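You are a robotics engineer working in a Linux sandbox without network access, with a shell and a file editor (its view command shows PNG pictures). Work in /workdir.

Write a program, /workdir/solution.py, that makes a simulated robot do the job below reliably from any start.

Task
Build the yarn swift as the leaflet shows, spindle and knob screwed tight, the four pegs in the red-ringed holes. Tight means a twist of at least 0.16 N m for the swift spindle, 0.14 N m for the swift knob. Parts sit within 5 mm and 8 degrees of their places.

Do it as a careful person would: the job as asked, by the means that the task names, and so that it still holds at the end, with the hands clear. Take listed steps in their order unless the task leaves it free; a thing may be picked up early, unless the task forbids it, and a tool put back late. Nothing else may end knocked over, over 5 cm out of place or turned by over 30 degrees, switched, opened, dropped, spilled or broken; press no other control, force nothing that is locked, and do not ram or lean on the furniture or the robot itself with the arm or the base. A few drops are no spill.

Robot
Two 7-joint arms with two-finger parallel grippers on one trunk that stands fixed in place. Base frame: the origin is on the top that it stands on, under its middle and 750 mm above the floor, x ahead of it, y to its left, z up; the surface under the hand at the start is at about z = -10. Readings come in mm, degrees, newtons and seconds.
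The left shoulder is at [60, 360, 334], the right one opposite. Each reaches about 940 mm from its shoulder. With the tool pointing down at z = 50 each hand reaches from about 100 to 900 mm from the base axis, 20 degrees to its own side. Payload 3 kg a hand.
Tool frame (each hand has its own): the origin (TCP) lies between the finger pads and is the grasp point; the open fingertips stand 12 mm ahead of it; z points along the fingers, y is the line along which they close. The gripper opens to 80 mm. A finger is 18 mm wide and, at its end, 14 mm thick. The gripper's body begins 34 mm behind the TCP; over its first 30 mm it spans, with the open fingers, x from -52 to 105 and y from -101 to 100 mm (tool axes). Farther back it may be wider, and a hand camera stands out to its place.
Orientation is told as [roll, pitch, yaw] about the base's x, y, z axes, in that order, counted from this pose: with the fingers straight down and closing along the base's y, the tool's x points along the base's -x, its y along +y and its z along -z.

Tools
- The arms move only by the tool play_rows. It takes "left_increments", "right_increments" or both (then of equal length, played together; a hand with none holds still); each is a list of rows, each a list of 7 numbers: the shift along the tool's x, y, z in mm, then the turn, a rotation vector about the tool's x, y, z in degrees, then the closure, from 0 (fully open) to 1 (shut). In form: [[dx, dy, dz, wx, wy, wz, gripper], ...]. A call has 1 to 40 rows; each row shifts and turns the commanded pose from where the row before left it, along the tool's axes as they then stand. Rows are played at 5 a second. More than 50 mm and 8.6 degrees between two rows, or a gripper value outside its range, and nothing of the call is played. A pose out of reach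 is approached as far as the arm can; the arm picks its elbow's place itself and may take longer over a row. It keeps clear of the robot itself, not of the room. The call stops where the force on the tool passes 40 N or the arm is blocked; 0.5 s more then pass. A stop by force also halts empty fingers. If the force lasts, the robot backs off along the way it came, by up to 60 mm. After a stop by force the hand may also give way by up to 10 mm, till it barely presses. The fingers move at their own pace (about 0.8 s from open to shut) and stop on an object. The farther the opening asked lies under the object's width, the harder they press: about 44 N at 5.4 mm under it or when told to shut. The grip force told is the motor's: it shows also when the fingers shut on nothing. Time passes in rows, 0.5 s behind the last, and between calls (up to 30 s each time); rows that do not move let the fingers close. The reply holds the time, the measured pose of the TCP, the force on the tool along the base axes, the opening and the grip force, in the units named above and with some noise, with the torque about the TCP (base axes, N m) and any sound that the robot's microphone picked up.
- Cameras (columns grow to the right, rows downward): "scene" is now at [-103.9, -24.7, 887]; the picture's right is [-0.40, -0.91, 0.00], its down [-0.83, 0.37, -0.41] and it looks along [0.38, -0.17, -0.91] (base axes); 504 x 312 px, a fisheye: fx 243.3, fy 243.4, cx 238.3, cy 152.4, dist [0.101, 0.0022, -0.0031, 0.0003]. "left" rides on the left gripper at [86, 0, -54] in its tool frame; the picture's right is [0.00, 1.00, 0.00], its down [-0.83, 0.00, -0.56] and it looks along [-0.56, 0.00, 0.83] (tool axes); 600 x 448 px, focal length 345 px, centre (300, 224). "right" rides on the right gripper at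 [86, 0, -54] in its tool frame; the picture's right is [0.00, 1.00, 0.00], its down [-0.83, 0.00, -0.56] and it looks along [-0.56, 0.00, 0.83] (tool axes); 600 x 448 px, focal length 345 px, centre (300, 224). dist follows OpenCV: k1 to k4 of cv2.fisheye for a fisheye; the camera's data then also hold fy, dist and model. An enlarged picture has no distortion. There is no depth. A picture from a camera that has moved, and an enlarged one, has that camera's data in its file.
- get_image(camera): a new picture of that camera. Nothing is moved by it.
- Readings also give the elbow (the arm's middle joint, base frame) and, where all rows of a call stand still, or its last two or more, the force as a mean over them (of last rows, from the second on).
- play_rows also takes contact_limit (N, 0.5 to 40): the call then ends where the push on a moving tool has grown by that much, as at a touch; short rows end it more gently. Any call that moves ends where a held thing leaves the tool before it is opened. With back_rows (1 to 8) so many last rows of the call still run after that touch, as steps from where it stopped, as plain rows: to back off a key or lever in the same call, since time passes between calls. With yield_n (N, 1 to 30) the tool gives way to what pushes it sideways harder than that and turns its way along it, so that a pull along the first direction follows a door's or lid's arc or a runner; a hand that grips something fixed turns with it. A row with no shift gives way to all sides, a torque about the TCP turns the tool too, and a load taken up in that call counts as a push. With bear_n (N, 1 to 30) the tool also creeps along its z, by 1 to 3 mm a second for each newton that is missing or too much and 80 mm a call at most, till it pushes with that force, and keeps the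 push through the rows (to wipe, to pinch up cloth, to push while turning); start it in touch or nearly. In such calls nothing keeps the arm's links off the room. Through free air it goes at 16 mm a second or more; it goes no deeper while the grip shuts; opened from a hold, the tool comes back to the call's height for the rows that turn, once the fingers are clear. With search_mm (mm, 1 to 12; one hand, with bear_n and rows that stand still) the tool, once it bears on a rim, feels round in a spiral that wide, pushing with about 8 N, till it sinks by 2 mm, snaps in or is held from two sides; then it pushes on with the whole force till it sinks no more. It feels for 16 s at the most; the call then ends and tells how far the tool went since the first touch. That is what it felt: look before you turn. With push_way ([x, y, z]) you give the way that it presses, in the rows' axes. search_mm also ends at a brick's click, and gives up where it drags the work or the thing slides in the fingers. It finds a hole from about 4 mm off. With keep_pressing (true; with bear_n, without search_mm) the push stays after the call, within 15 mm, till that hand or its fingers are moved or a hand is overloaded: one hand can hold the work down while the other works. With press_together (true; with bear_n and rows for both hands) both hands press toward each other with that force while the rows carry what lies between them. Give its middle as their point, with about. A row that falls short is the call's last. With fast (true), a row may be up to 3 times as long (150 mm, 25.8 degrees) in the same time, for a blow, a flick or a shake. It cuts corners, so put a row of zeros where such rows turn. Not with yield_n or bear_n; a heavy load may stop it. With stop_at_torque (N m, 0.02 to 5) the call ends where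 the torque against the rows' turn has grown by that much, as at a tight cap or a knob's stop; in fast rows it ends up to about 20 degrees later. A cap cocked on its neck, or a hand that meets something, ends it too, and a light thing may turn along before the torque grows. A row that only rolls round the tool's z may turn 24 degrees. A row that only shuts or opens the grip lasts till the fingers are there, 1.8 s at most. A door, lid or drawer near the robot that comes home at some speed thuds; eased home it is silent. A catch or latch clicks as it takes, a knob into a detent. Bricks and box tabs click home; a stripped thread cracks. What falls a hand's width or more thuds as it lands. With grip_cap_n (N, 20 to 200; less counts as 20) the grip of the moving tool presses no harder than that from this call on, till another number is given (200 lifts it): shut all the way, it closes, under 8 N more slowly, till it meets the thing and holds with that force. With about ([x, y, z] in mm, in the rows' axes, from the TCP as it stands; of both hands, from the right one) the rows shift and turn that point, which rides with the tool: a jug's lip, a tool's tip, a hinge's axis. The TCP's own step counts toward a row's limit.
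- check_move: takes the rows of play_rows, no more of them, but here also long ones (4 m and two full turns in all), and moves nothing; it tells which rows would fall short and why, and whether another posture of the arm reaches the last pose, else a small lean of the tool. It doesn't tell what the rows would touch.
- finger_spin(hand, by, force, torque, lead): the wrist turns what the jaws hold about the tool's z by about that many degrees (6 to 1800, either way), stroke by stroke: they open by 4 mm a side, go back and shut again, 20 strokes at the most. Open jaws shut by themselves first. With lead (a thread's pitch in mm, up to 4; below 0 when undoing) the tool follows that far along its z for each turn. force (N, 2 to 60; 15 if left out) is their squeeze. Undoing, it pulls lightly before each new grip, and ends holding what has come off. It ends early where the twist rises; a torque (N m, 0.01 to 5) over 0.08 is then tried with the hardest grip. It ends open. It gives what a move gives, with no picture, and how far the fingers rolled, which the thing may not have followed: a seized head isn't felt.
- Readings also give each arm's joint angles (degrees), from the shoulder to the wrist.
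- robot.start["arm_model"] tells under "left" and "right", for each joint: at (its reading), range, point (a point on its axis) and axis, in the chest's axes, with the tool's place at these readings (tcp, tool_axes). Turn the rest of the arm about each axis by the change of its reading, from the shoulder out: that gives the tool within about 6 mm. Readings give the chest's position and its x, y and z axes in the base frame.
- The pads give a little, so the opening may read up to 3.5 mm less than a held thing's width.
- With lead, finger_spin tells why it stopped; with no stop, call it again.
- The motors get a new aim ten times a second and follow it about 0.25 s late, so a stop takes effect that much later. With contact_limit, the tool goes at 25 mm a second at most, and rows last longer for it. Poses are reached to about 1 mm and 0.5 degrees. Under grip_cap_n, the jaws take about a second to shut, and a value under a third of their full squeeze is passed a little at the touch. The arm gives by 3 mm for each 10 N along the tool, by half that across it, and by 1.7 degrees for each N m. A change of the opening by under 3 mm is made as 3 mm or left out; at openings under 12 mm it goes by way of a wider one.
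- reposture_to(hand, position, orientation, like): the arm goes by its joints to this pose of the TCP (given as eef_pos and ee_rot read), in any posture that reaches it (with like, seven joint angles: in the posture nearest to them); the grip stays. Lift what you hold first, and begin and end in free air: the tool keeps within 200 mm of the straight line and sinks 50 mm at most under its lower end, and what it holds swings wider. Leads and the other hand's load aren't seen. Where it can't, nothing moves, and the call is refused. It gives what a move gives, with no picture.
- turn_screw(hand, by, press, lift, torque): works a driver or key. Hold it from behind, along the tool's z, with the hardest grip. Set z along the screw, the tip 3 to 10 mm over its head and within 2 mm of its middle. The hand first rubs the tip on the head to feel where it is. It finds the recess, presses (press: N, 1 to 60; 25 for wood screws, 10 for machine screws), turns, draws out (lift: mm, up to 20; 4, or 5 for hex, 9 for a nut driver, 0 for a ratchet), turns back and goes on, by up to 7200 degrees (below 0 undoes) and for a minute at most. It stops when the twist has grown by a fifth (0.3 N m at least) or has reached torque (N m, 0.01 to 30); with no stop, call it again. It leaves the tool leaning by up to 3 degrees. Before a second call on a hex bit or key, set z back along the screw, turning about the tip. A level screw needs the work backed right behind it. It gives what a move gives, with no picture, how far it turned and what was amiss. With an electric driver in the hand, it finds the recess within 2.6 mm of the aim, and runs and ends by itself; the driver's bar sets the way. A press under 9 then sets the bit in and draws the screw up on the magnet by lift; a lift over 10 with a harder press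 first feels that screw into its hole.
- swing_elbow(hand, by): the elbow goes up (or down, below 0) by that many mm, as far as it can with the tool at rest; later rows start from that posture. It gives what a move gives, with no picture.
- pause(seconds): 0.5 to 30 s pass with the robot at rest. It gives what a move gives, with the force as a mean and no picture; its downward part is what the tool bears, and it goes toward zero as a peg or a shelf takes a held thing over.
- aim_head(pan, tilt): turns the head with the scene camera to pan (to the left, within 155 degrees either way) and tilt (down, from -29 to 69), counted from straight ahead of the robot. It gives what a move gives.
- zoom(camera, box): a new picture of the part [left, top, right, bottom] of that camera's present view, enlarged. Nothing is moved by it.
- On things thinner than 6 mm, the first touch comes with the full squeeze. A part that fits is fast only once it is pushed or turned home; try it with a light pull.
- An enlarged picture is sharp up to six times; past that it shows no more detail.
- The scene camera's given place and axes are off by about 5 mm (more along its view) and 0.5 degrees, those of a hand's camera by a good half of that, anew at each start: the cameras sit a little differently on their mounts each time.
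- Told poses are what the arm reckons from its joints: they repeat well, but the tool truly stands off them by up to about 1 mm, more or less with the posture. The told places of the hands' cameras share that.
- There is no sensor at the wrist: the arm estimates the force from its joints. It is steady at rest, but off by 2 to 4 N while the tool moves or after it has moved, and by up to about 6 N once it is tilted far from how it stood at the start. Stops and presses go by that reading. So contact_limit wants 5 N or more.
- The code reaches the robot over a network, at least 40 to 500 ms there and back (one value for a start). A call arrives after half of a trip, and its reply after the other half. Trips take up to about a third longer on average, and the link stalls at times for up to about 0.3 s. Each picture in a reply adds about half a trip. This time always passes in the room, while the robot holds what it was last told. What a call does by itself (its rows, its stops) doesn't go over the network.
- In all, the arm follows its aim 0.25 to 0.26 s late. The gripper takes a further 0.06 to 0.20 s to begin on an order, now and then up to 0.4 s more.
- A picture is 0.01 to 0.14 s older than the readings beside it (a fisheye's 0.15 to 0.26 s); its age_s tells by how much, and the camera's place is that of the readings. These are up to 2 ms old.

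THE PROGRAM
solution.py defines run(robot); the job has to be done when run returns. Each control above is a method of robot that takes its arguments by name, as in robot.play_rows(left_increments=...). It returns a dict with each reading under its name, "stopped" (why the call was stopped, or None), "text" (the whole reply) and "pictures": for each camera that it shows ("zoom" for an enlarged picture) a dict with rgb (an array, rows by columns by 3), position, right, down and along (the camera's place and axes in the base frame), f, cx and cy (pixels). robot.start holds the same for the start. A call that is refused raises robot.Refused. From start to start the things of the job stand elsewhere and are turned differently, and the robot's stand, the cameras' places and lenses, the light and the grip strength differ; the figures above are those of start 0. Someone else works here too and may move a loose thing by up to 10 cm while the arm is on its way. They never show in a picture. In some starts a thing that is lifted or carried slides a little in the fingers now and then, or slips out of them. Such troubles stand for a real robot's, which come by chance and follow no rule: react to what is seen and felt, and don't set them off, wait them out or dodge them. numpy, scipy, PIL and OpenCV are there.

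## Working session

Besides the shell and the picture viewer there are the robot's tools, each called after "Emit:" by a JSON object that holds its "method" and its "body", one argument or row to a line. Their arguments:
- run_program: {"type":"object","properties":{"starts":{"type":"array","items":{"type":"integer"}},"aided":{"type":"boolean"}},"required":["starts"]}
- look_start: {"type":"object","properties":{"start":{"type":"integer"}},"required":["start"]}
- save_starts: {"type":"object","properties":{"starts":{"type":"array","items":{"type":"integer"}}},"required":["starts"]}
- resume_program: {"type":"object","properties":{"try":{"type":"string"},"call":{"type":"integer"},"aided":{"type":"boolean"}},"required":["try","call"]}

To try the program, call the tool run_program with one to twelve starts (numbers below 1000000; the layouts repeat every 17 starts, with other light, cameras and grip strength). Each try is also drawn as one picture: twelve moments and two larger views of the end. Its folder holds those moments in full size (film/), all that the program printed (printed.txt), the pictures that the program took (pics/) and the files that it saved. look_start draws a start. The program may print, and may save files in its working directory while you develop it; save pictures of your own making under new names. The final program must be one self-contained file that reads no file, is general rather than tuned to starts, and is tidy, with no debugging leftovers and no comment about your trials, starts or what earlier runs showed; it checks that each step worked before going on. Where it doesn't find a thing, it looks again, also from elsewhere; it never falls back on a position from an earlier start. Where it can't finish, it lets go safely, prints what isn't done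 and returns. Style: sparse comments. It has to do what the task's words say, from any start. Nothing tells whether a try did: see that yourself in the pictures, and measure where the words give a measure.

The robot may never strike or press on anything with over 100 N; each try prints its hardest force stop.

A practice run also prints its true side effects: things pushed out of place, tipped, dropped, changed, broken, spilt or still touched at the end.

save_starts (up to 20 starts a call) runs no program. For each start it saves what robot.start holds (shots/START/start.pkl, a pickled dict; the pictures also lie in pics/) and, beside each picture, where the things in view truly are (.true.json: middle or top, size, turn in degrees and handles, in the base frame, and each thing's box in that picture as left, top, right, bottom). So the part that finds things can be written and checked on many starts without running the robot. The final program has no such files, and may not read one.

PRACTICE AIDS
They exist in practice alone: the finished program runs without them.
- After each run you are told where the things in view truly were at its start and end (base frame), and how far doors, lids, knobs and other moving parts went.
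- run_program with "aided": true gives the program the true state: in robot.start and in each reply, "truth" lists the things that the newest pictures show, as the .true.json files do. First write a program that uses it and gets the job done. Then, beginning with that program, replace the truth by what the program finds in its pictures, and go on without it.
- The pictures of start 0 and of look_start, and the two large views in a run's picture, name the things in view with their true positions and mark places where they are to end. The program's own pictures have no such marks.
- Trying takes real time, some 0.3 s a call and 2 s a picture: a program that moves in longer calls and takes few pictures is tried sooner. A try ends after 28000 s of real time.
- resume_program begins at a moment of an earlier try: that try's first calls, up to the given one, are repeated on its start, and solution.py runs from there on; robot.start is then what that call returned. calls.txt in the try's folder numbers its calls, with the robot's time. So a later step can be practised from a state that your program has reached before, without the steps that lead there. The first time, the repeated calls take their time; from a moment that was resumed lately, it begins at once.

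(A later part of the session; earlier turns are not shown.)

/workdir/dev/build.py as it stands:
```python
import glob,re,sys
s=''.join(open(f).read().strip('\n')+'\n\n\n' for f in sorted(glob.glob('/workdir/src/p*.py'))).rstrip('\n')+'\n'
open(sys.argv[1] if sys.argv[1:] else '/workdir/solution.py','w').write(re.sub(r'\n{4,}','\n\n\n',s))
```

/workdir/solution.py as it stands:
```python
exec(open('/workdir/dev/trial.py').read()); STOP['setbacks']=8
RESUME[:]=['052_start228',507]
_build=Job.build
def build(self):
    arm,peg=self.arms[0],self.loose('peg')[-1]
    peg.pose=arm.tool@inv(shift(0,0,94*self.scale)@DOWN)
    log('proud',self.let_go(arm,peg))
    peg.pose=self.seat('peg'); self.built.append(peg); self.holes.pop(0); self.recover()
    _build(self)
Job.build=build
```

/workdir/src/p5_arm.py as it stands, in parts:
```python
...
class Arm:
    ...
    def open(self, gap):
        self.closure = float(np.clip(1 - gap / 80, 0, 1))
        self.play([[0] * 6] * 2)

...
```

```bash
cd /workdir && cat src/p8_job.py
```

```text
# ---------------------------------------------------------------- the job

ORDER = ['spindle', 'washer', 'dark arm', 'pale arm', 'knob'] + ['peg'] * 4
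# Over the table: where a part's underside ends up, and where it begins to enter.
HEIGHTS = {'spindle': (56, 70), 'washer': (141.3, 181), 'dark arm': (145.3, 181), 'pale arm': (145.3, 181),
           'knob': (169.3, 181), 'peg': (151.3, 167.3)}
# The thread's pitch, its length, and the twist that is asked for.
THREADS = {'spindle': (1.5, 10, .16), 'knob': (1.25, 7.7, .14)}
FIRST_TURN, SCREW_GRIP, SEATED, PATIENCE = 240., 30., 2.5, 15


class Job(Handling):
    def __init__(self, robot):
        super().__init__(robot)
        self.cross, self.holes, self.threaded = 0., [0, 90, 180, 270], None

    def loose(self, kind):
        return [thing for thing in self.every(kind) if thing not in self.built]

    def seat(self, kind, hole=None):
        """Where a part belongs, as the swift now stands."""
        middle = shift(self.built[0].at(0, 0, HEIGHTS[kind][0]))
        if kind == 'peg':
            return (middle @ spin(Z, self.cross + (self.holes[0] if hole is None else hole))
                    @ shift(Bar.RINGED * self.scale, 0, 0))
        return middle @ spin(Z, self.cross + 90 * (kind == 'pale arm'))

    def tell_bars_apart(self):
        bars = sorted(self.loose('dark arm') + self.loose('pale arm'), key=lambda bar: bar.paleness)
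        if len(bars) == 2 and all(lean(bar.pose) < 10 for bar in bars):
            for bar, kind in zip(bars, ('dark arm', 'pale arm')):
                bar.kind = bar.form = kind

    def choose_cross(self):
        """Settles the arms' angle that leaves the most room later on; tells whether the knob stays in reach."""
        real, options = self.things, []
        parts = [thing for kind in ORDER[2:5] for thing in self.loose(kind)]
        pegs = sorted(self.loose('peg'), key=lambda peg: -solid_distance(peg.middle, FIXTURES[4:]))
        for self.cross in range(0, 180, 15):
            self.things, cost, knob_free = list(real), 0, True
            for thing, hole in zip(parts + pegs, [0] * len(parts) + self.holes):
                if cost > cheapest(options)[0]:
                    break
                placed = Thing(thing.kind, thing.kind, self.seat(thing.kind, hole), thing.scale)
                effort = min(self.pickup(thing, placed.pose).cost, 60 if thing.kind == 'knob' else 400)
                cost += effort
                knob_free &= thing.kind != 'knob' or effort < 60
                self.things.remove(thing)
                if thing.is_bar:
                    cost += np.maximum(60 - solid_distance(placed.spine[[0, -1]], self.solids(parts + pegs)), 0).sum()
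                self.things.append(placed)
            options.append((cost, self.cross, knob_free))
        self.things = real
        _, self.cross, knob_free = cheapest(options)
        return knob_free

    @property
    def hub(self):
        return shift(self.built[0].at(0, 0, 145))

    def tipped(self, angle, turn=0.):
        """The move by which the cross tips, within its play, toward the next peg's hole, and turns."""
        return nudge(self.hub @ spin(Z, self.cross + self.holes[0]), [0, 0, 0, 0, angle, turn])

    def watch(self, arm, kind):
        """Brings the swift's place and its arms' angle up to date; returns the picture and a part's seat in it."""
        marks = [thing for thing in self.built if thing.kind == 'spindle' or thing.is_bar] or self.built
        seat, (tip, tips) = self.seat(kind), (1, (0, 3, -3)) if kind == 'peg' else (.05, (0,))
        view = arm.look(seat[:3, 3] + 16 * Z, {'spindle': 70, 'pale arm': 55}.get(kind, 40))
        sight = unit(seat[:3, 3] - view.eye)
        depth = 3 if sight[2] < -.5 or kind == 'peg' else .05  # a level view tells the stud's distance poorly
        for turns in ((0,), (0, 3, -3, 6, -6)):
            move, score = fit(view, marks, [depth, 3, .1, tip, tip, 3], 5, self.hub @ spin(Z, heading(sight)),
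                              self.seen_solids(marks), [self.tipped(angle, turn) for angle in tips for turn in turns])
            if score > .6 or kind != 'peg':
                break
        if score < .35:
            self.find_swift(arm)
            raise Setback('the swift is not where it was')
        seen = move @ seat
        self.follow_swift(shift(*seen[:2, 3], 0) @ spin(Z, heading(move[:3, 0])) @ shift(*-seat[:2, 3], 0))
        return view, seen

    def follow_swift(self, move):
        for thing in self.built:
            thing.pose = move @ thing.pose
        self.cross += heading(move[:3, 0])

    def find_swift(self, arm):
        """Looks from higher up where the foot stands and how far the arms have spun."""
        arm.retreat()
        foot, view, solids = self.built[0], arm.look(), self.seen_solids(self.built)
        for found in self.candidates(view, 'foot', RESTS['foot'][0], solids, foot.spot[:2] + [[-130], [130]], 4)[:1]:
            self.follow_swift(shift(*(found.spot - foot.spot)[:2], 0))
        bars = [thing for thing in self.built if thing.is_bar]
        if bars:
            starts = [nudge(self.hub, [0, 0, 0, 0, 0, angle]) for angle in range(-44, 45, 4)]
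            move, score = fit(view, bars, [1, 1, 0, 0, 0, 3], 7, self.hub, solids, starts)
            if score > .3:
                self.follow_swift(move)

    def turn_cross(self, thing):
        """Spins the cross out of a part's way, with open jaws astride one arm; tells whether that was of use."""
        cross = [part for part in self.built if part.is_bar or part.kind == 'peg']
        solids, above, best = self.solids(self.built), shift(0, 0, 120), (2 * DETOUR, None)

        def astride(hole, roll):
            return self.seat('peg', hole) @ shift(0, 0, 12) @ spin(Z, roll) @ DOWN

        for angle in range(-90, 91, 15) if cross else ():
            turns = np.array([nudge(self.hub, [0, 0, 0, 0, 0, part]) for part in np.linspace(0, angle, 31)])
            if min(solid_distance(carry(turns, part.spine), solids).min() for part in cross) < 30:
                continue
            self.follow_swift(turns[-1])
            effort = self.pickup(thing, self.seat(thing.kind)).cost + .1 * abs(angle)
            self.follow_swift(inv(turns[-1]))
            for arm, *hold in itertools.product(self.arms, self.holes if len(cross) > 1 else (0, 180), (0, 180)):
                if effort < best[0]:
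                    sweep = turns[::10] @ astride(*hold)
                    cost, q = arm.reach([above @ sweep[0], *sweep, above @ sweep[-1]], 48, solids)
                    best = cheapest([best, (effort + cost, arm, q, hold, turns)])
        if not best[1]:
            return False
        _, arm, posture, hold, turns = best
        arm.open(48)
        arm.visit(posture)
        self.find_swift(arm)
        arm.go(above @ astride(*hold))
        arm.trail.append(arm.tool[:3, 3])
        arm.go(astride(*hold), 8)
        start = arm.tool
        arm.trace(turns @ start, contact_limit=12)
        arm.trail = [arm.tool[:3, 3] + above[:3, 3]]
        self.follow_swift(nudge(self.hub, [0, 0, 0, 0, 0, rotvec(arm.tool @ inv(start))[2]]))
        self.find_swift(arm)
        return True

    def measure(self, view, seat, thing, heights=(0, 4, 8, 12)):
        """How far a part stands proud of its seat; infinite if it is not seen there."""
        tip, turn = 3 if thing.kind == 'peg' else 1 if thing.is_bar else .3, 2 * thing.is_bar
        guess = Thing(thing.kind, thing.kind, seat, self.scale)
        move, thing.score = fit(view, [guess], [.4, .4, 3, tip, tip, turn], 3, shift(guess.at(0, 0, 12)),
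                                self.seen_solids([thing]), [shift(0, 0, height) for height in heights])
        if thing.score < .3:
            return np.inf
        thing.pose = move @ seat
        return thing.spot[2] - seat[2, 3]

    def bring(self, thing):
        """Gets a part into a hand that can fit it; returns the way to its seat."""
        passed = False
        for _ in range(5):
            seat = self.seat(thing.kind)
            arm = self.holder(thing)
            option = self.delivery(arm, arm.grip._replace(pose=inv(arm.hold)), thing, seat)
            if option.cost < DETOUR:
                return option
            worthwhile = (self.delivery(arm.other, grips(thing)[0], thing, seat).cost < DETOUR
                          or lean(arm.hold @ DOWN) > 55)
            passed = worthwhile and not passed and self.hand_over(arm)
            if not passed:
                self.set_down(arm, seat)
        raise Setback(f'the {thing.kind} cannot be brought to its place')

    def holder(self, thing):
        """Has a part taken, unless it is held already, and looked at; returns that arm."""
        arm = next((arm for arm in self.arms if arm.load is thing), None) or self.fetch(thing)
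        self.inspect(arm)
        return arm

    def fetch(self, thing):
        thing.misses += 1
        if thing.misses > 5:
            self.forget(thing)
            self.mirages.append(thing)
            raise Setback(f'the {thing.kind} cannot be taken')
        option = self.pickup(thing, self.seat(thing.kind))
        if option.cost > 2 * DETOUR and self.turn_cross(thing) or not option.arm:
            thing.pose = thing.pose @ spin(Z, 0 if thing.is_bar else 10)
            raise Setback(f'the {thing.kind} cannot be reached')
        self.take(thing, option)
        thing.misses = 0
        return option.arm

    def carrying(self, arm, offset):
        """The tool's pose that puts the held part at an offset from its seat."""
        seat = self.seat(arm.load.kind)
        return shift(offset) @ seat @ facing(arm.load, seat, arm.tool @ arm.hold) @ inv(arm.hold)

    def insert(self, thing, option):
        """Lines the held part up by sight and lowers it till it sits, or till its thread is about to take."""
        arm, kind = option.arm, thing.kind
        arm.visit(option.posture)
        for last, offset in enumerate(option.path):
            arm.go(self.carrying(arm, offset + option.aside))
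            arm.trail.append(self.carrying(arm, offset)[:3, 3])
            if not self.inspect(arm):
                raise Setback(f'the {kind} slid in the fingers')
            if last or arm.faces(option.pose[:3, 3]):
                view, seat = self.watch(arm, kind)
        if kind == 'peg':
            holes = carry(seat, np.array([(x - Bar.RINGED, 0, 16) for x in Bar.HOLES]) * self.scale)
            if Bar.HOLES[np.argmax([redness(view, hole, self.scale) for hole in holes])] != Bar.RINGED:
                raise Setback('the hole under the peg has no red ring')
        gap = np.diff(HEIGHTS[kind])[0] * self.scale
        if kind in SCREWED:
            arm.go(self.carrying(arm, (gap + 20) * Z))
            arm.turn_about(self.seat(kind)[:3, 3], -max(self.first_turn(arm) - arm.roll_left, 0))
        rest, beyond = (THREADS[kind][1] * self.scale, 2.5) if kind in SCREWED else (1., 1.)
        for aside in np.vstack([0 * Z, circle(1.3, 0, 1)[::2, :3], circle(2.6, 0, 2)[:, :3]]):
            arm.go(self.carrying(arm, aside + (gap + 6) * Z), exact=True)
            short = arm.lower(self.carrying(arm, aside + (rest - beyond) * Z), 7)
            if not arm.gripping:
                break
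            if short < beyond + 2:
                return
        arm.barred.append(arm.tool)
        raise Setback(f'the {kind} did not go in')

    @staticmethod
    def first_turn(arm):
        return FIRST_TURN if lean(arm.hold @ DOWN) < 4 else 0

    def press_home(self, arm, thing):
        """Lets go of an inserted part and sees that it is seated; pushes it harder if not."""
        for force in (15, 20, 25):
            if thing.kind == 'peg':
                arm.move(self.tipped(4) @ self.carrying(arm, -(5 + .3 * force) * Z), 1.5, contact_limit=force)
                arm.move(self.carrying(arm, -Z), 2, contact_limit=12)
            elif force > 15:
                arm.lower(self.carrying(arm, -2 * Z), force / 2)
            held = thing.pose
            if self.let_go(arm, thing) < SEATED + .1 * (force - 20):
                return
            self.close_on(arm, thing, arm.grip)
            arm.hold = inv(arm.tool) @ shift(0, 0, thing.spot[2] - held[2, 3]) @ held
        raise Setback(f'the {thing.kind} did not go home')

    def let_go(self, arm, thing):
        """Frees an inserted part from the jaws; tells how far it stands proud."""
        self.release(arm)
        for angle in (26, 30, 34, None):
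            if thing.kind != 'peg' or not self.clings(arm, thing):
                break
            if not angle:
                self.close_on(arm, thing, arm.grip)
                raise Setback('the peg clings to a finger')
            self.rock(arm, thing, angle)
        try:
            view, seat = self.watch(arm, thing.kind)
        finally:
            thing.pose = self.seat(thing.kind)
        return self.measure(view, seat, thing)

    @staticmethod
    def clings(arm, peg):
        """Whether a peg has gone along with one of the opened fingers."""
        tool, play = arm.tool, (arm.gap - arm.grip.width) / 2
        move, score = fit(arm.look(tool[:3, 3], 28), [peg], [1, 3, 2, 3, 1, .1], 3, tool,
                          starts=[shift(aside * tool[:3, 1]) for aside in np.linspace(-play, play, 7)])
        return score > .3 and abs((inv(tool) @ move @ tool)[1, 3]) > play - 2.5

    def rock(self, arm, peg, angle):
        """Pries a seated peg off the pads. Rocking about the line to the hub twists it and does not push the foot."""
        start, line, solids = arm.tool, self.seat('peg')[:3, 0], self.solids([peg])
        arm.open(arm.grip.width + 5)
        for way in (angle, -angle):
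            sweep = [nudge(shift(start[:3, 3]), [0, 0, 0, *(part * line)]) @ start for part in np.linspace(0, way, 12)]
            balls = place_balls(np.array(sweep), HAND_BALLS)
            free = np.cumprod((solid_distance(balls[..., :3], solids) - balls[..., 3]).min(1) > 8).sum()
            if free:
                arm.trace(sweep[:free] + [sweep[free - 1]] * 8, contact_limit=15)
                arm.move(start)
        arm.open(arm.grip.opening)

    def start_thread(self, arm, thing):
        turn = self.first_turn(arm)
        arm.turn_about(self.seat(thing.kind)[:3, 3], turn, THREADS[thing.kind][0] * turn / 360)
        self.release(arm)
        self.threaded = thing

    def screw(self, thing):
        """Turns a part down its thread, until the fingers slip on it with more than the twist asked for."""
        kind, s, seat = thing.kind, self.scale, self.seat(thing.kind)
        pitch, length, wanted = THREADS[kind]
        height, width = (125 * s - 33, 36 * s) if kind == 'spindle' else (26 * s, 32 * s)
        arm, proud = self.hover(thing, seat), thing.spot[2] - seat[2, 3]
        for _ in range(16):
            arm.open(width + 20)
            arm.wind(STROKE[arm.side][0])
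            proud = self.measure(arm.look(thing.spine, 32), seat, thing, (proud - 3, proud, proud + 3))
            if proud > length * s + 4:
                self.threaded = None
                raise Setback(f'the {kind} has come off its thread')
            arm.go(frame(seat[:3, 3] + (proud + height + 3) * Z, -Z, arm.tool[:3, 0]), 8, exact=True)
            arm.move(shift(0, 0, -3) @ arm.tool, 1.5, contact_limit=6)
            arm.shut(SCREW_GRIP)
            stroke = arm.roll_left - (160 if proud < .4 else 0)
            stiff = arm.roll(stroke, np.clip(proud, 0, pitch * stroke / 360), stop_at_torque=.45)
            twist = self.twist(arm, wanted + .04) if stiff or proud < 1.2 else 0
            if twist > wanted:
                if proud < SEATED:
                    print(f'The {kind} is tight: it withstands {twist:.2f} N m.')
                    self.threaded = None
                    return
                arm.shut(SCREW_GRIP)
                arm.wind(STROKE[arm.side][0])
        raise Setback(f'the {kind} did not get tight')

    def hover(self, thing, seat):
        """An empty hand that points straight down on a part on its thread."""
        for arm in self.arms:
            if arm.trail and lean(arm.tool @ DOWN) < 4:
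                return arm
        option = cheapest(self.delivery(arm, grips(thing)[0], thing, seat) for arm in self.arms)
        if not option.arm:
            raise Setback(f'the {thing.kind} cannot be reached')
        option.arm.visit(option.posture)
        option.arm.open(60)
        for offset in option.path:
            option.arm.go(shift(offset + 10 * Z) @ option.pose @ option.grip.pose)
            option.arm.trail.append(option.arm.tool[:3, 3])
        return option.arm

    def twist(self, arm, wanted):
        """The twist that the gripped part withstands, read as the drop in torque when the jaws let go."""
        drops, opening = [0], arm.gap + 20
        while max(drops) < wanted and len(drops) <= (3 if max(drops) < .07 else 12):
            if arm.roll_left < 30:
                arm.open(opening)
                arm.wind(STROKE[arm.side][0])
            arm.shut(SCREW_GRIP)
            arm.roll(20, stop_at_torque=.5)
            for _ in range(3):
                arm.roll(.12)
            loaded = arm.reading('torque')[2]
            arm.open(opening)
            drops.append(loaded - arm.reading('torque')[2])
        return max(drops)

    def add(self, kind):
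        if not self.loose(kind):
            self.mirages = []
            raise Setback(f'the {kind} was not found')
        if kind == 'dark arm' and not any(arm.load for arm in self.arms):
            self.tell_bars_apart()
            if not self.choose_cross():
                self.set_down(self.holder(self.loose('knob')[0]), self.seat('knob'))
                self.choose_cross()
        for arm in self.arms:
            if arm.load and (arm.load.kind != kind or self.setbacks % 3 == 2):
                self.set_down(arm, self.seat(arm.load.kind))
        thing = self.threaded or next((arm.load for arm in self.arms if arm.load), None) or min(
            self.loose(kind), key=lambda thing: self.pickup(thing, self.seat(kind)).cost + 30 * thing.misses)
        if not self.threaded:
            option = self.bring(thing)
            self.insert(thing, option)
            (self.start_thread if kind in SCREWED else self.press_home)(option.arm, thing)
        if self.threaded:
            self.screw(thing)
        thing.pose = self.seat(kind)
        self.built.append(thing)
        if kind == 'peg':
            self.holes.pop(0)

    def recover(self):
        """Lets go of what is no longer held and backs out."""
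        for arm in self.arms:
            if arm.load:
                arm.play([[0] * 6] * 4)
                if not arm.gripping:
                    self.forget(arm.load)
                    arm.load = None
            if not arm.load and arm.closure == 1:
                arm.open(arm.gap + 20)
            arm.retreat()

    def build(self):
        for arm in self.arms:
            arm.rise(max(340 - arm.tool[2, 3], 0))
        while len(self.built) <= len(ORDER):
            try:
                if not self.built:
                    self.orient()
                self.survey(ORDER)
                self.add(ORDER[len(self.built) - 1])
                self.setbacks = 0
            except Setback as reason:
                self.setbacks += 1
                if self.setbacks > PATIENCE:
                    raise
                print(f'Trying again: {reason}.')
            finally:
                self.recover()

    def withdraw(self):
        """Puts down what is still held and takes the hands out of the way."""
        for arm in self.arms:
            with suppress(Setback):
                if arm.load:
                    self.set_down(arm, self.seat(arm.load.kind))
            if arm.load:
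                arm.trail.append(arm.tool[:3, 3])
                arm.lower(shift(0, 0, self.table - arm.tool[2, 3]) @ arm.tool, 6)
                self.release(arm)
                arm.retreat()
        with suppress(Setback):
            self.park()


def run(robot):
    job = Job(robot)
    try:
        job.build()
        print('The swift is built.')
    except (Setback, robot.Refused) as reason:
        print(f'Stopped: {reason}. Not fitted: {", ".join(ORDER[max(len(job.built) - 1, 0):])}.')
    job.withdraw()
```

```bash
cd /workdir && python dev/build.py && awk 'length>120' solution.py | wc -l && python -c "import ast;ast.parse(open('solution.py').read())" && python -m pyflakes solution.py 2>&1 | head; grep -n "open(" solution.py | grep -v "arm\.open\|taker.open\|def open" ; wc -l solution.py; cp solution.py dev/solution_069.py
```

```text
0
python3.13: No module named pyflakes
1976 solution.py
```

Emit:
{"method": "run_program", "body": {
  "starts": [233,234,235,236,237,249]
}}

```text
start 233: the program ran to its end; ended at 1029 s after 634 calls; force stops 0; side effects: none; picture: runs/069_start233/film.png
truly, at the start (base frame, mm): limestone swift foot middle [311.0, 92.0, 28.0], turned -90.0 degrees; brass washer middle [360.0, -97.0, 18.0], turned -81.0 degrees; dark swift arm middle [322.0, 238.0, 3.0], turned -6.0 degrees; pale swift arm middle [544.0, 364.0, 3.0], turned 4.0 degrees; skein peg middle [239.0, -98.0, 56.0], turned -122.0 degrees; skein peg middle [211.0, -141.0, 56.0], turned -122.0 degrees; skein peg middle [184.0, -185.0, 56.0], turned -122.0 degrees; skein peg middle [156.0, -228.0, 56.0], turned -122.0 degrees; swift spindle middle [464.0, -187.0, 10.0], turned 93.0 degrees; swift knob middle [539.0, 60.0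, 10.0], turned -107.0 degrees; leaflet middle [740.0, -191.0, 118.0], turned -91.0 degrees; washer block middle [360.0, -97.0, 8.0], turned -81.0 degrees
truly, at the end (base frame, mm): limestone swift foot middle [311.0, 92.0, 28.0], turned -90.0 degrees; dark swift arm middle [310.0, 92.0, 152.0], turned -45.0 degrees; pale swift arm middle [311.0, 92.0, 152.0], turned -135.0 degrees; skein peg middle [210.0, 193.0, 206.0], turned 13.0 degrees; skein peg middle [411.0, 193.0, 206.0], turned -78.0 degrees; skein peg middle [211.0, -7.0, 207.0], turned -107.0 degrees; skein peg middle [410.0, -8.0, 206.0], turned -78.0 degrees; swift spindle middle [311.0, 92.0, 113.0], turned -12.0 degrees; swift knob middle [311.0, 92.0, 184.0], turned -108.0 degrees
The spindle is tight: it withstands 0.48 N m.
Trying again: the left arm was stopped on its way.
The knob is tight: it withstands 0.24 N m.
The swift is built.

start 234: the program ran to its end; ended at 1082 s after 631 calls; force stops 0; side effects: none; picture: runs/069_start234/film.png
truly, at the start (base frame, mm): limestone swift foot middle [387.0, 166.0, 26.0], turned -174.0 degrees; brass washer middle [400.0, 4.0, 17.0], turned -129.0 degrees; dark swift arm middle [443.0, 288.0, 3.0], turned -3.0 degrees; pale swift arm middle [467.0, 454.0, 3.0], turned 24.0 degrees; skein peg middle [338.0, -193.0, 52.0], turned -111.0 degrees; skein peg middle [322.0, -237.0, 52.0], turned -111.0 degrees; skein peg middle [305.0, -280.0, 52.0], turned -111.0 degrees; skein peg middle [289.0, -324.0, 52.0], turned -111.0 degrees; swift spindle middle [239.0, 91.0, 10.0], turned -132.0 degrees; swift knob middle [291.0, -112.0, 10.0], turned -115.0 degrees; leaflet middle [571.0, -220.0, 136.0], turned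 -90.0 degrees; peg block middle [314.0, -259.0, 3.0], turned -111.0 degrees; washer block middle [400.0, 4.0, 8.0], turned -129.0 degrees
truly, at the end (base frame, mm): limestone swift foot middle [387.0, 166.0, 26.0], turned -174.0 degrees; dark swift arm middle [387.0, 166.0, 139.0], turned -92.0 degrees; pale swift arm middle [387.0, 166.0, 139.0], turned 178.0 degrees; skein peg middle [391.0, 295.0, 189.0], turned 38.0 degrees; skein peg middle [258.0, 170.0, 189.0], turned 98.0 degrees; skein peg middle [382.0, 36.0, 188.0], turned -84.0 degrees; skein peg middle [517.0, 162.0, 188.0], turned -143.0 degrees; swift spindle middle [387.0, 166.0, 104.0], turned -90.0 degrees; swift knob middle [387.0, 166.0, 168.0], turned -62.0 degrees
The spindle is tight: it withstands 0.24 N m.
The knob is tight: it withstands 0.27 N m.
The swift is built.

start 235: the program ran to its end; ended at 1024 s after 607 calls; force stops 0; side effects: none; picture: runs/069_start235/film.png
truly, at the start (base frame, mm): limestone swift foot middle [408.0, -63.0, 34.0], turned -21.0 degrees; brass washer middle [364.0, -263.0, 25.0], turned -89.0 degrees; dark swift arm middle [358.0, 92.0, 10.0], turned 4.0 degrees; pale swift arm middle [194.0, 163.0, 10.0], turned 179.0 degrees; skein peg middle [205.0, -288.0, 63.0], turned -68.0 degrees; skein peg middle [224.0, -336.0, 63.0], turned -68.0 degrees; skein peg middle [243.0, -383.0, 63.0], turned -68.0 degrees; skein peg middle [262.0, -430.0, 63.0], turned -68.0 degrees; swift spindle middle [470.0, -257.0, 17.0], turned -135.0 degrees; swift knob middle [122.0, -64.0, 17.0], turned -157.0 degrees; washer block middle [364.0, -263.0, 15.0], turned -89.0 degrees; peg block middle [233.0, -359.0, 9.0], turned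 -68.0 degrees; leaflet middle [668.0, -418.0, 141.0], turned -89.0 degrees
truly, at the end (base frame, mm): limestone swift foot middle [408.0, -63.0, 34.0], turned -21.0 degrees; brass washer middle [408.0, -64.0, 144.0], turned 3.0 degrees; dark swift arm middle [408.0, -63.0, 158.0], turned 62.0 degrees; pale swift arm middle [408.0, -63.0, 158.0], turned 152.0 degrees; skein peg middle [474.0, 60.0, 212.0], turned -158.0 degrees; skein peg middle [341.0, -187.0, 212.0], turned 23.0 degrees; skein peg middle [533.0, -130.0, 212.0], turned -127.0 degrees; skein peg middle [283.0, 4.0, 212.0], turned 53.0 degrees; swift spindle middle [408.0, -63.0, 119.0], turned -37.0 degrees; swift knob middle [408.0, -63.0, 189.0], turned 6.0 degrees
The spindle is tight: it withstands 0.36 N m.
The knob is tight: it withstands 0.46 N m.
Trying again: the left arm found no way.
Trying again: the left hand did not get through.
Trying again: the left arm found no way.
The swift is built.

start 236: the program ran to its end; ended at 1089 s after 674 calls; force stops 0; side effects: none; picture: runs/069_start236/film.png
truly, at the start (base frame, mm): limestone swift foot middle [357.0, 243.0, 35.0], turned 98.0 degrees; brass washer middle [350.0, 65.0, 26.0], turned -93.0 degrees; dark swift arm middle [373.0, 382.0, 11.0], turned 5.0 degrees; pale swift arm middle [295.0, 516.0, 11.0], turned -179.0 degrees; skein peg middle [147.0, -7.0, 64.0], turned -79.0 degrees; skein peg middle [157.0, -58.0, 64.0], turned -79.0 degrees; skein peg middle [167.0, -108.0, 64.0], turned -79.0 degrees; skein peg middle [176.0, -159.0, 64.0], turned -79.0 degrees; swift spindle middle [361.0, -59.0, 18.0], turned -107.0 degrees; swift knob middle [196.0, 253.0, 18.0], turned 179.0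 degrees; leaflet middle [621.0, -176.0, 126.0], turned -72.0 degrees; washer block middle [350.0, 65.0, 16.0], turned -93.0 degrees
truly, at the end (base frame, mm): limestone swift foot middle [357.0, 243.0, 35.0], turned 98.0 degrees; brass washer middle [357.0, 243.0, 147.0], turned -69.0 degrees; dark swift arm middle [356.0, 243.0, 160.0], turned -37.0 degrees; pale swift arm middle [356.0, 243.0, 160.0], turned -127.0 degrees; skein peg middle [243.0, 328.0, 216.0], turned -110.0 degrees; skein peg middle [442.0, 357.0, 215.0], turned 37.0 degrees; skein peg middle [471.0, 156.0, 215.0], turned -26.0 degrees; skein peg middle [272.0, 128.0, 215.0], turned -173.0 degrees; swift spindle middle [357.0, 243.0, 122.0], turned 127.0 degrees; swift knob middle [357.0, 243.0, 192.0], turned -148.0 degrees
Trying again: the spindle slid in the fingers.
The spindle is tight: it withstands 0.24 N m.
The knob is tight: it withstands 0.27 N m.
The swift is built.

start 237: the program ran to its end; ended at 1031 s after 632 calls; force stops 0; side effects: none; picture: runs/069_start237/film.png
truly, at the start (base frame, mm): limestone swift foot middle [351.0, 133.0, 32.0], turned 8.0 degrees; brass washer middle [272.0, -21.0, 24.0], turned -96.0 degrees; dark swift arm middle [367.0, 294.0, 9.0], turned -179.0 degrees; pale swift arm middle [455.0, 378.0, 9.0], turned -11.0 degrees; skein peg middle [264.0, -152.0, 60.0], turned -66.0 degrees; skein peg middle [284.0, -197.0, 60.0], turned -66.0 degrees; skein peg middle [304.0, -243.0, 60.0], turned -66.0 degrees; skein peg middle [324.0, -288.0, 60.0], turned -66.0 degrees; swift spindle middle [497.0, -72.0, 16.0], turned -52.0 degrees; swift knob middle [500.0, 80.0, 16.0], turned 65.0 degrees; leaflet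 middle [705.0, -119.0, 134.0], turned -102.0 degrees; peg block middle [294.0, -220.0, 8.0], turned -66.0 degrees; washer block middle [272.0, -21.0, 14.0], turned -96.0 degrees
truly, at the end (base frame, mm): limestone swift foot middle [351.0, 133.0, 32.0], turned 8.0 degrees; dark swift arm middle [351.0, 133.0, 153.0], turned -75.0 degrees; pale swift arm middle [351.0, 133.0, 153.0], turned 15.0 degrees; skein peg middle [219.0, 98.0, 206.0], turned 91.0 degrees; skein peg middle [386.0, 0.0, 206.0], turned -21.0 degrees; skein peg middle [484.0, 168.0, 206.0], turned -51.0 degrees; skein peg middle [316.0, 265.0, 206.0], turned -25.0 degrees; swift spindle middle [351.0, 133.0, 115.0], turned 64.0 degrees; swift knob middle [351.0, 133.0, 184.0], turned -50.0 degrees
The spindle is tight: it withstands 0.45 N m.
Trying again: the knob has moved.
The knob is tight: it withstands 0.26 N m.
The swift is built.

start 249: the program ran to its end; ended at 1081 s after 625 calls; force stops 0; side effects: none; picture: runs/069_start249/film.png
truly, at the start (base frame, mm): limestone swift foot middle [168.0, 168.0, 33.0], turned 80.0 degrees; brass washer middle [340.0, 24.0, 24.0], turned -97.0 degrees; dark swift arm middle [334.0, 345.0, 9.0], turned 0.0 degrees; pale swift arm middle [320.0, 481.0, 9.0], turned 177.0 degrees; skein peg middle [203.0, 0.0, 61.0], turned -84.0 degrees; skein peg middle [208.0, -50.0, 61.0], turned -84.0 degrees; skein peg middle [213.0, -101.0, 61.0], turned -84.0 degrees; skein peg middle [218.0, -151.0, 61.0], turned -84.0 degrees; swift spindle middle [428.0, 103.0, 16.0], turned -100.0 degrees; swift knob middle [108.0, -147.0, 16.0], turned -132.0 degrees; leaflet middle [655.0, -86.0, 141.0], turned -91.0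 degrees; washer block middle [340.0, 24.0, 14.0], turned -97.0 degrees
truly, at the end (base frame, mm): limestone swift foot middle [168.0, 168.0, 33.0], turned 80.0 degrees; dark swift arm middle [167.0, 168.0, 155.0], turned -103.0 degrees; pale swift arm middle [167.0, 168.0, 155.0], turned 167.0 degrees; skein peg middle [33.0, 201.0, 209.0], turned -99.0 degrees; skein peg middle [200.0, 304.0, 208.0], turned -39.0 degrees; skein peg middle [302.0, 136.0, 208.0], turned -35.0 degrees; skein peg middle [135.0, 31.0, 208.0], turned -158.0 degrees; swift spindle middle [168.0, 168.0, 117.0], turned 178.0 degrees; swift knob middle [168.0, 168.0, 186.0], turned -45.0 degrees
The spindle is tight: it withstands 0.21 N m.
The knob is tight: it withstands 0.25 N m.
The swift is built.
```

```bash
cd /workdir && cat dev/judge.py && python dev/judge.py <<'EOF'
233 3 311 92 28 310 92 152 -45 311 92 152 -135 210 193 206 411 193 206 211 -7 207 410 -8 206 311 92 113 311 92 184
234 3 387 166 26 387 166 139 -92 387 166 139 178 391 295 189 258 170 189 382 36 188 517 162 188 387 166 104 387 166 168
235 10 408 -63 34 408 -63 158 62 408 -63 158 152 474 60 212 341 -187 212 533 -130 212 283 4 212 408 -63 119 408 -63 189
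236 11 357 243 35 356 243 160 -37 356 243 160 -127 243 328 216 442 357 215 471 156 215 272 128 215 357 243 122 357 243 192
237 9 351 133 32 351 133 153 -75 351 133 153 15 219 98 206 386 0 206 484 168 206 316 265 206 351 133 115 351 133 184
249 9 168 168 33 167 168 155 -103 167 168 155 167 33 201 209 200 304 208 302 136 208 135 31 208 168 168 117 168 168 186
EOF
grep -n -i "stop" runs/069_start233/calls.txt | cut -c1-250 | head -30
```

```text
"""stdin lines: start  bar_z_at_start  foot(x y z)  dark(x y z turn)  pale(x y z turn)  4 x peg(x y z)  spindle(x y z)  knob(x y z)"""
import sys,numpy as np
for l in sys.stdin:
    v=np.array(l.split(),float)
    if not len(v): continue
    st,b0,foot,dark,pale,pegs,sp,kn=v[0],v[1],v[2:5],v[5:9],v[9:13],v[13:25].reshape(4,3),v[25:28],v[28:31]
    s=np.linalg.norm(pegs[:,:2]-pegs[:,:2].mean(0),axis=1).mean()/140; z0=np.mean([b0-11*s,foot[2]-35*s])
    at=lambda h,r=0,a=0: np.array([foot[0]+r*s*np.cos(np.radians(a)),foot[1]+r*s*np.sin(np.radians(a)),z0+h*s])
    e=dict(spindle=sp-at(118.5),dark=dark[:3]-at(156.3),pale=pale[:3]-at(156.3),knob=kn-at(187.3))
    for k in range(4): e[f'peg{k}']=min((p-at(209.3,140,dark[3]+90*k) for p in pegs),key=np.linalg.norm)
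    print(int(st),f's={s:.3f} cross {abs((dark[3]-pale[3])%180-90):.0f} deg off;',' '.join(f'{k} {np.linalg.norm(d):.1f}' for k,d in e.items()))
233 s=1.011 cross 0 deg off; spindle 0.9 dark 2.0 pale 1.7 knob 2.3 peg0 2.4 peg1 2.3 peg2 2.4 peg3 3.3
234 s=0.926 cross 0 deg off; spindle 1.1 dark 1.1 pale 1.1 knob 1.4 peg0 1.3 peg1 1.3 peg2 2.2 peg3 2.2
235 s=1.007 cross 0 deg off; spindle 0.8 dark 1.7 pale 1.7 knob 1.5 peg0 2.8 peg1 2.5 peg2 2.5 peg3 2.5
236 s=1.019 cross 0 deg off; spindle 1.7 dark 1.5 pale 1.5 knob 1.5 peg0 2.4 peg1 2.3 peg2 3.2 peg3 2.5
237 s=0.979 cross 0 deg off; spindle 1.0 dark 2.0 pale 2.0 knob 2.7 peg0 3.2 peg1 3.2 peg2 3.2 peg3 3.2
249 s=0.995 cross 0 deg off; spindle 0.9 dark 1.7 pale 1.7 knob 1.5 peg0 2.6 peg1 2.5 peg2 1.7 peg3 3.2
```

View /workdir/runs/069_start233/film.png

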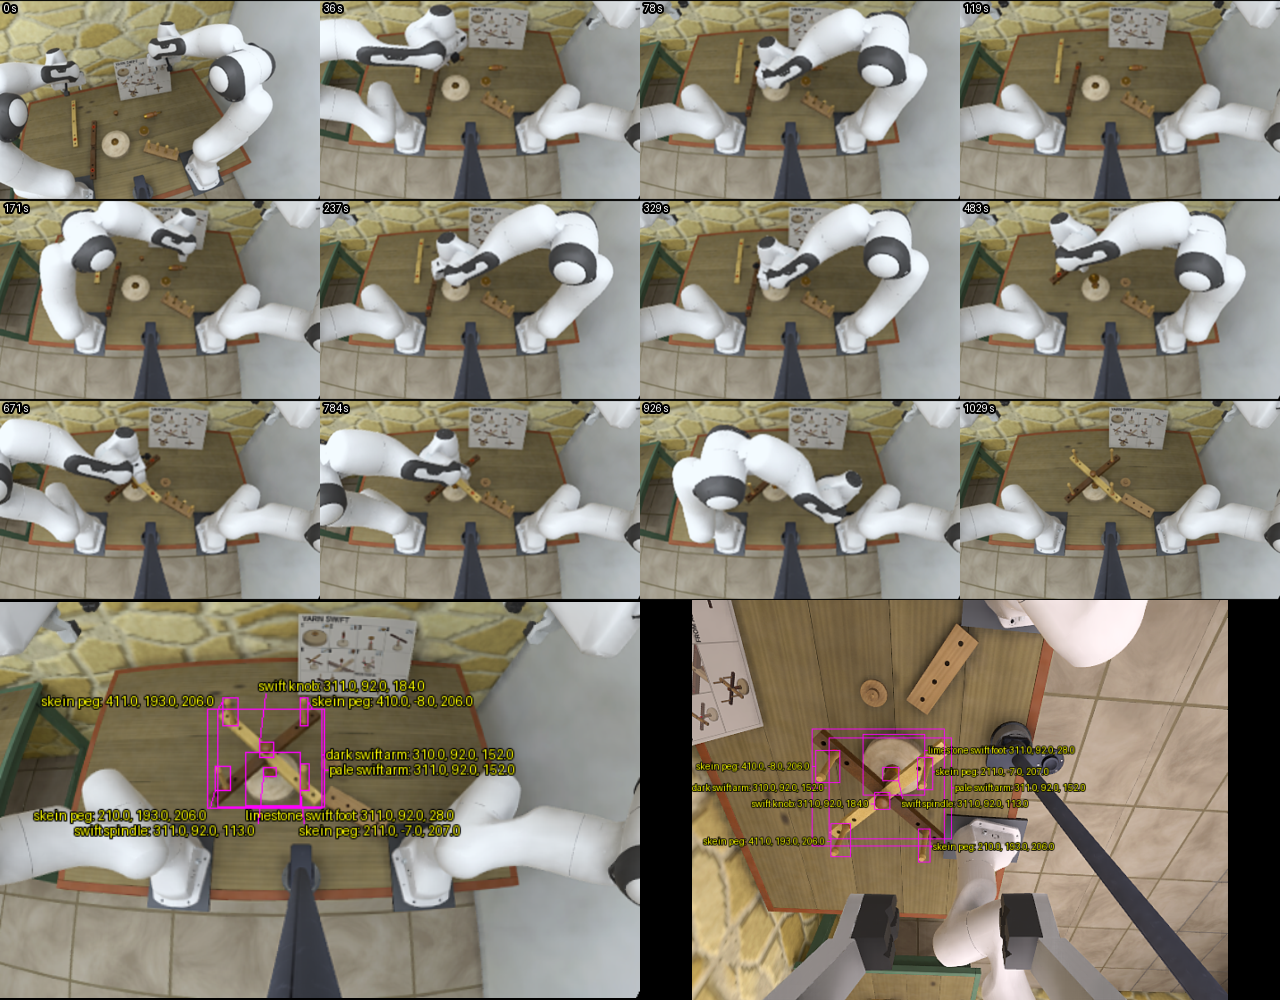

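```bash
cd /workdir && ls runs/069_start233 && head -5 runs/069_start233/calls.txt | cut -c1-250; cat dev/rep.sh; cat dev/pz.py; awk '{print $0}' runs/069_start233/calls.txt | sed -n 180,420p | cut -c1-120
```

```text
calls.txt
film
film.png
pics
printed.txt
solution.py
1 1.4 s play_rows
2 2.6 s play_rows
3 4.3 s reposture_to
4 6.0 s reposture_to
5 6.9 s play_rows
#!/bin/bash
for d in /workdir/runs/$1_start*; do s=${d##*start}; echo "== $s (L$((s%17))) added $(grep -c ADDED $d/log.txt) F=$(grep -m1 ' gap ' $d/log.txt | awk '{print $6}') $(grep twist $d/log.txt | awk '{printf "%s ",$3}')"; grep "SETBACK\|GAP let\|VERDICT\|Error\|set_down\|turn_cross" $d/log.txt | cut -c1-170 | head -${2:-9}; done
"""python dev/pz.py RUN first last cols scale -> /tmp/s.png : the program's zoom pictures by call number"""
import sys,glob,cv2,numpy as np
run,a,b,cols,k=sys.argv[1],int(sys.argv[2]),int(sys.argv[3]),int(sys.argv[4]),float(sys.argv[5])
d=glob.glob(f'/workdir/runs/{run}*')[0]
calls=[int(l.split()[0]) for l in open(d+'/calls.txt') if l.split()[-1]=='zoom']
fs=sorted(glob.glob(d+'/pics/*_zoom.png'),key=lambda f:int(f.split('/')[-1].split('_')[0]))
print(len(calls),len(fs)); ims=[]
for c,f in zip(calls[::-1],fs[::-1]):
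    if a<=c<=b:
        im=cv2.resize(cv2.imread(f),(int(600*k),int(448*k)),interpolation=cv2.INTER_AREA); cv2.putText(im,str(c),(4,16),0,.6,(0,255,255),2); ims.insert(0,im)
while len(ims)%cols: ims.append(ims[0]*0)
cv2.imwrite('/tmp/s.png',np.vstack([np.hstack(ims[i:i+cols]) for i in range(0,len(ims),cols)]))
180 270.3 s zoom
181 271.6 s play_rows
182 272.6 s play_rows
183 273.7 s play_rows
184 274.9 s play_rows
185 276.5 s play_rows
186 279.7 s play_rows
187 281.1 s play_rows
188 284.4 s play_rows
189 284.5 s zoom
190 285.9 s play_rows
191 286.9 s play_rows
192 287.9 s play_rows
193 289.1 s play_rows
194 290.8 s play_rows
195 294.0 s play_rows
196 295.2 s play_rows
197 298.4 s play_rows
198 298.5 s zoom
199 299.9 s play_rows
200 300.9 s play_rows
201 301.9 s play_rows
202 303.1 s play_rows
203 304.7 s play_rows
204 308.1 s play_rows
205 309.4 s play_rows
206 312.6 s play_rows
207 312.7 s zoom
208 314.0 s play_rows
209 315.1 s play_rows
210 316.1 s play_rows
211 317.3 s play_rows
212 318.9 s play_rows
213 322.1 s play_rows
214 323.6 s play_rows
215 326.8 s play_rows
216 326.9 s zoom
217 328.2 s play_rows
218 329.2 s play_rows
219 330.3 s play_rows
220 331.5 s play_rows
221 333.1 s play_rows
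222 336.3 s play_rows
223 337.6 s play_rows
224 340.8 s play_rows
225 340.9 s zoom
226 342.2 s play_rows
227 343.2 s play_rows
228 344.3 s play_rows
229 345.5 s play_rows
230 347.1 s play_rows
231 350.3 s play_rows
232 351.6 s play_rows
233 354.8 s play_rows
234 354.9 s zoom
235 356.2 s play_rows
236 357.2 s play_rows
237 358.2 s play_rows
238 359.5 s play_rows
239 361.1 s play_rows
240 364.1 s play_rows
241 365.3 s play_rows
242 366.1 s play_rows
243 366.9 s play_rows
244 367.8 s play_rows
245 368.6 s play_rows
246 369.8 s play_rows
247 371.6 s play_rows
248 373.1 s play_rows
249 375.3 s play_rows
250 381.4 s reposture_to
251 382.2 s play_rows
252 382.3 s zoom
253 389.0 s play_rows
254 389.1 s zoom
255 390.3 s play_rows
256 391.3 s play_rows
257 392.4 s play_rows
258 394.2 s play_rows
259 395.3 s play_rows
260 396.3 s play_rows
261 398.4 s play_rows
262 399.6 s play_rows
263 402.5 s play_rows
264 402.6 s zoom
265 406.9 s reposture_to
266 407.7 s play_rows
267 407.8 s zoom
268 408.1 s zoom
269 409.9 s play_rows
270 410.0 s zoom
271 410.3 s zoom
272 412.6 s play_rows
273 413.6 s play_rows
274 414.6 s play_rows
275 421.6 s play_rows
276 423.1 s play_rows
277 423.2 s zoom
278 425.7 s play_rows
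279 426.9 s play_rows
280 458.4 s play_rows
281 461.0 s reposture_to
282 461.8 s play_rows
283 461.9 s zoom
284 468.6 s play_rows
285 468.7 s zoom
286 469.9 s play_rows
287 470.9 s play_rows
288 471.9 s play_rows
289 473.9 s play_rows
290 474.9 s play_rows
291 475.9 s play_rows
292 477.6 s play_rows
293 478.8 s play_rows
294 481.6 s play_rows
295 481.7 s zoom
296 483.5 s reposture_to
297 484.3 s play_rows
298 484.4 s zoom
299 484.7 s zoom
300 485.8 s zoom
301 488.4 s play_rows
302 488.5 s zoom
303 488.7 s zoom
304 489.7 s zoom
305 493.8 s play_rows
306 494.8 s play_rows
307 495.9 s play_rows
308 502.5 s play_rows
309 503.7 s play_rows
310 503.8 s zoom
311 506.2 s play_rows
312 507.7 s play_rows
313 509.1 s play_rows
314 510.9 s reposture_to
315 512.7 s reposture_to
316 513.5 s play_rows
317 515.4 s reposture_to
318 517.3 s reposture_to
319 519.1 s reposture_to
320 519.9 s play_rows
321 520.0 s zoom
322 526.7 s play_rows
323 526.8 s zoom
324 527.9 s play_rows
325 529.0 s play_rows
326 530.0 s play_rows
327 531.9 s play_rows
328 533.0 s play_rows
329 534.0 s play_rows
330 535.6 s play_rows
331 536.8 s play_rows
332 539.6 s play_rows
333 539.7 s zoom
334 541.9 s reposture_to
335 543.3 s play_rows
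336 544.8 s play_rows
337 549.4 s reposture_to
338 550.2 s play_rows
339 550.3 s zoom
340 563.9 s reposture_to
341 564.8 s play_rows
342 564.9 s zoom
343 566.8 s play_rows
344 572.2 s reposture_to
345 573.1 s play_rows
346 573.2 s zoom
347 579.9 s play_rows
348 580.0 s zoom
349 581.1 s play_rows
350 582.2 s play_rows
351 583.2 s play_rows
352 585.1 s play_rows
353 586.2 s play_rows
354 587.2 s play_rows
355 588.8 s play_rows
356 590.0 s play_rows
357 592.9 s play_rows
358 593.0 s zoom
359 595.2 s reposture_to
360 597.2 s reposture_to
361 598.0 s play_rows
362 598.1 s zoom
363 598.3 s zoom
364 601.0 s play_rows
365 601.1 s zoom
366 601.3 s zoom
367 605.4 s play_rows
368 606.5 s play_rows
369 607.5 s play_rows
370 614.1 s play_rows
371 615.5 s play_rows
372 615.6 s zoom
373 617.9 s play_rows
374 619.3 s play_rows
375 621.1 s play_rows
376 623.3 s reposture_to
377 624.1 s play_rows
378 624.2 s zoom
379 630.7 s play_rows
380 630.9 s zoom
381 632.0 s play_rows
382 633.0 s play_rows
383 634.0 s play_rows
384 636.1 s play_rows
385 637.1 s play_rows
386 638.1 s play_rows
387 639.8 s play_rows
388 641.2 s play_rows
389 644.0 s play_rows
390 644.1 s zoom
391 646.4 s reposture_to
392 647.2 s play_rows
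393 647.3 s zoom
394 647.5 s zoom
395 648.4 s zoom
396 652.0 s play_rows
397 652.1 s zoom
398 652.4 s zoom
399 656.3 s play_rows
400 657.7 s play_rows
401 658.7 s play_rows
402 659.7 s play_rows
403 662.4 s play_rows
404 663.7 s play_rows
405 670.7 s play_rows
406 672.2 s play_rows
407 673.2 s play_rows
408 676.4 s play_rows
409 676.5 s zoom
410 677.8 s play_rows
411 678.8 s play_rows
412 679.8 s play_rows
413 681.1 s play_rows
414 682.7 s play_rows
415 686.7 s play_rows
416 687.9 s play_rows
417 691.1 s play_rows
418 691.2 s zoom
419 692.5 s play_rows
420 693.6 s play_rows
```

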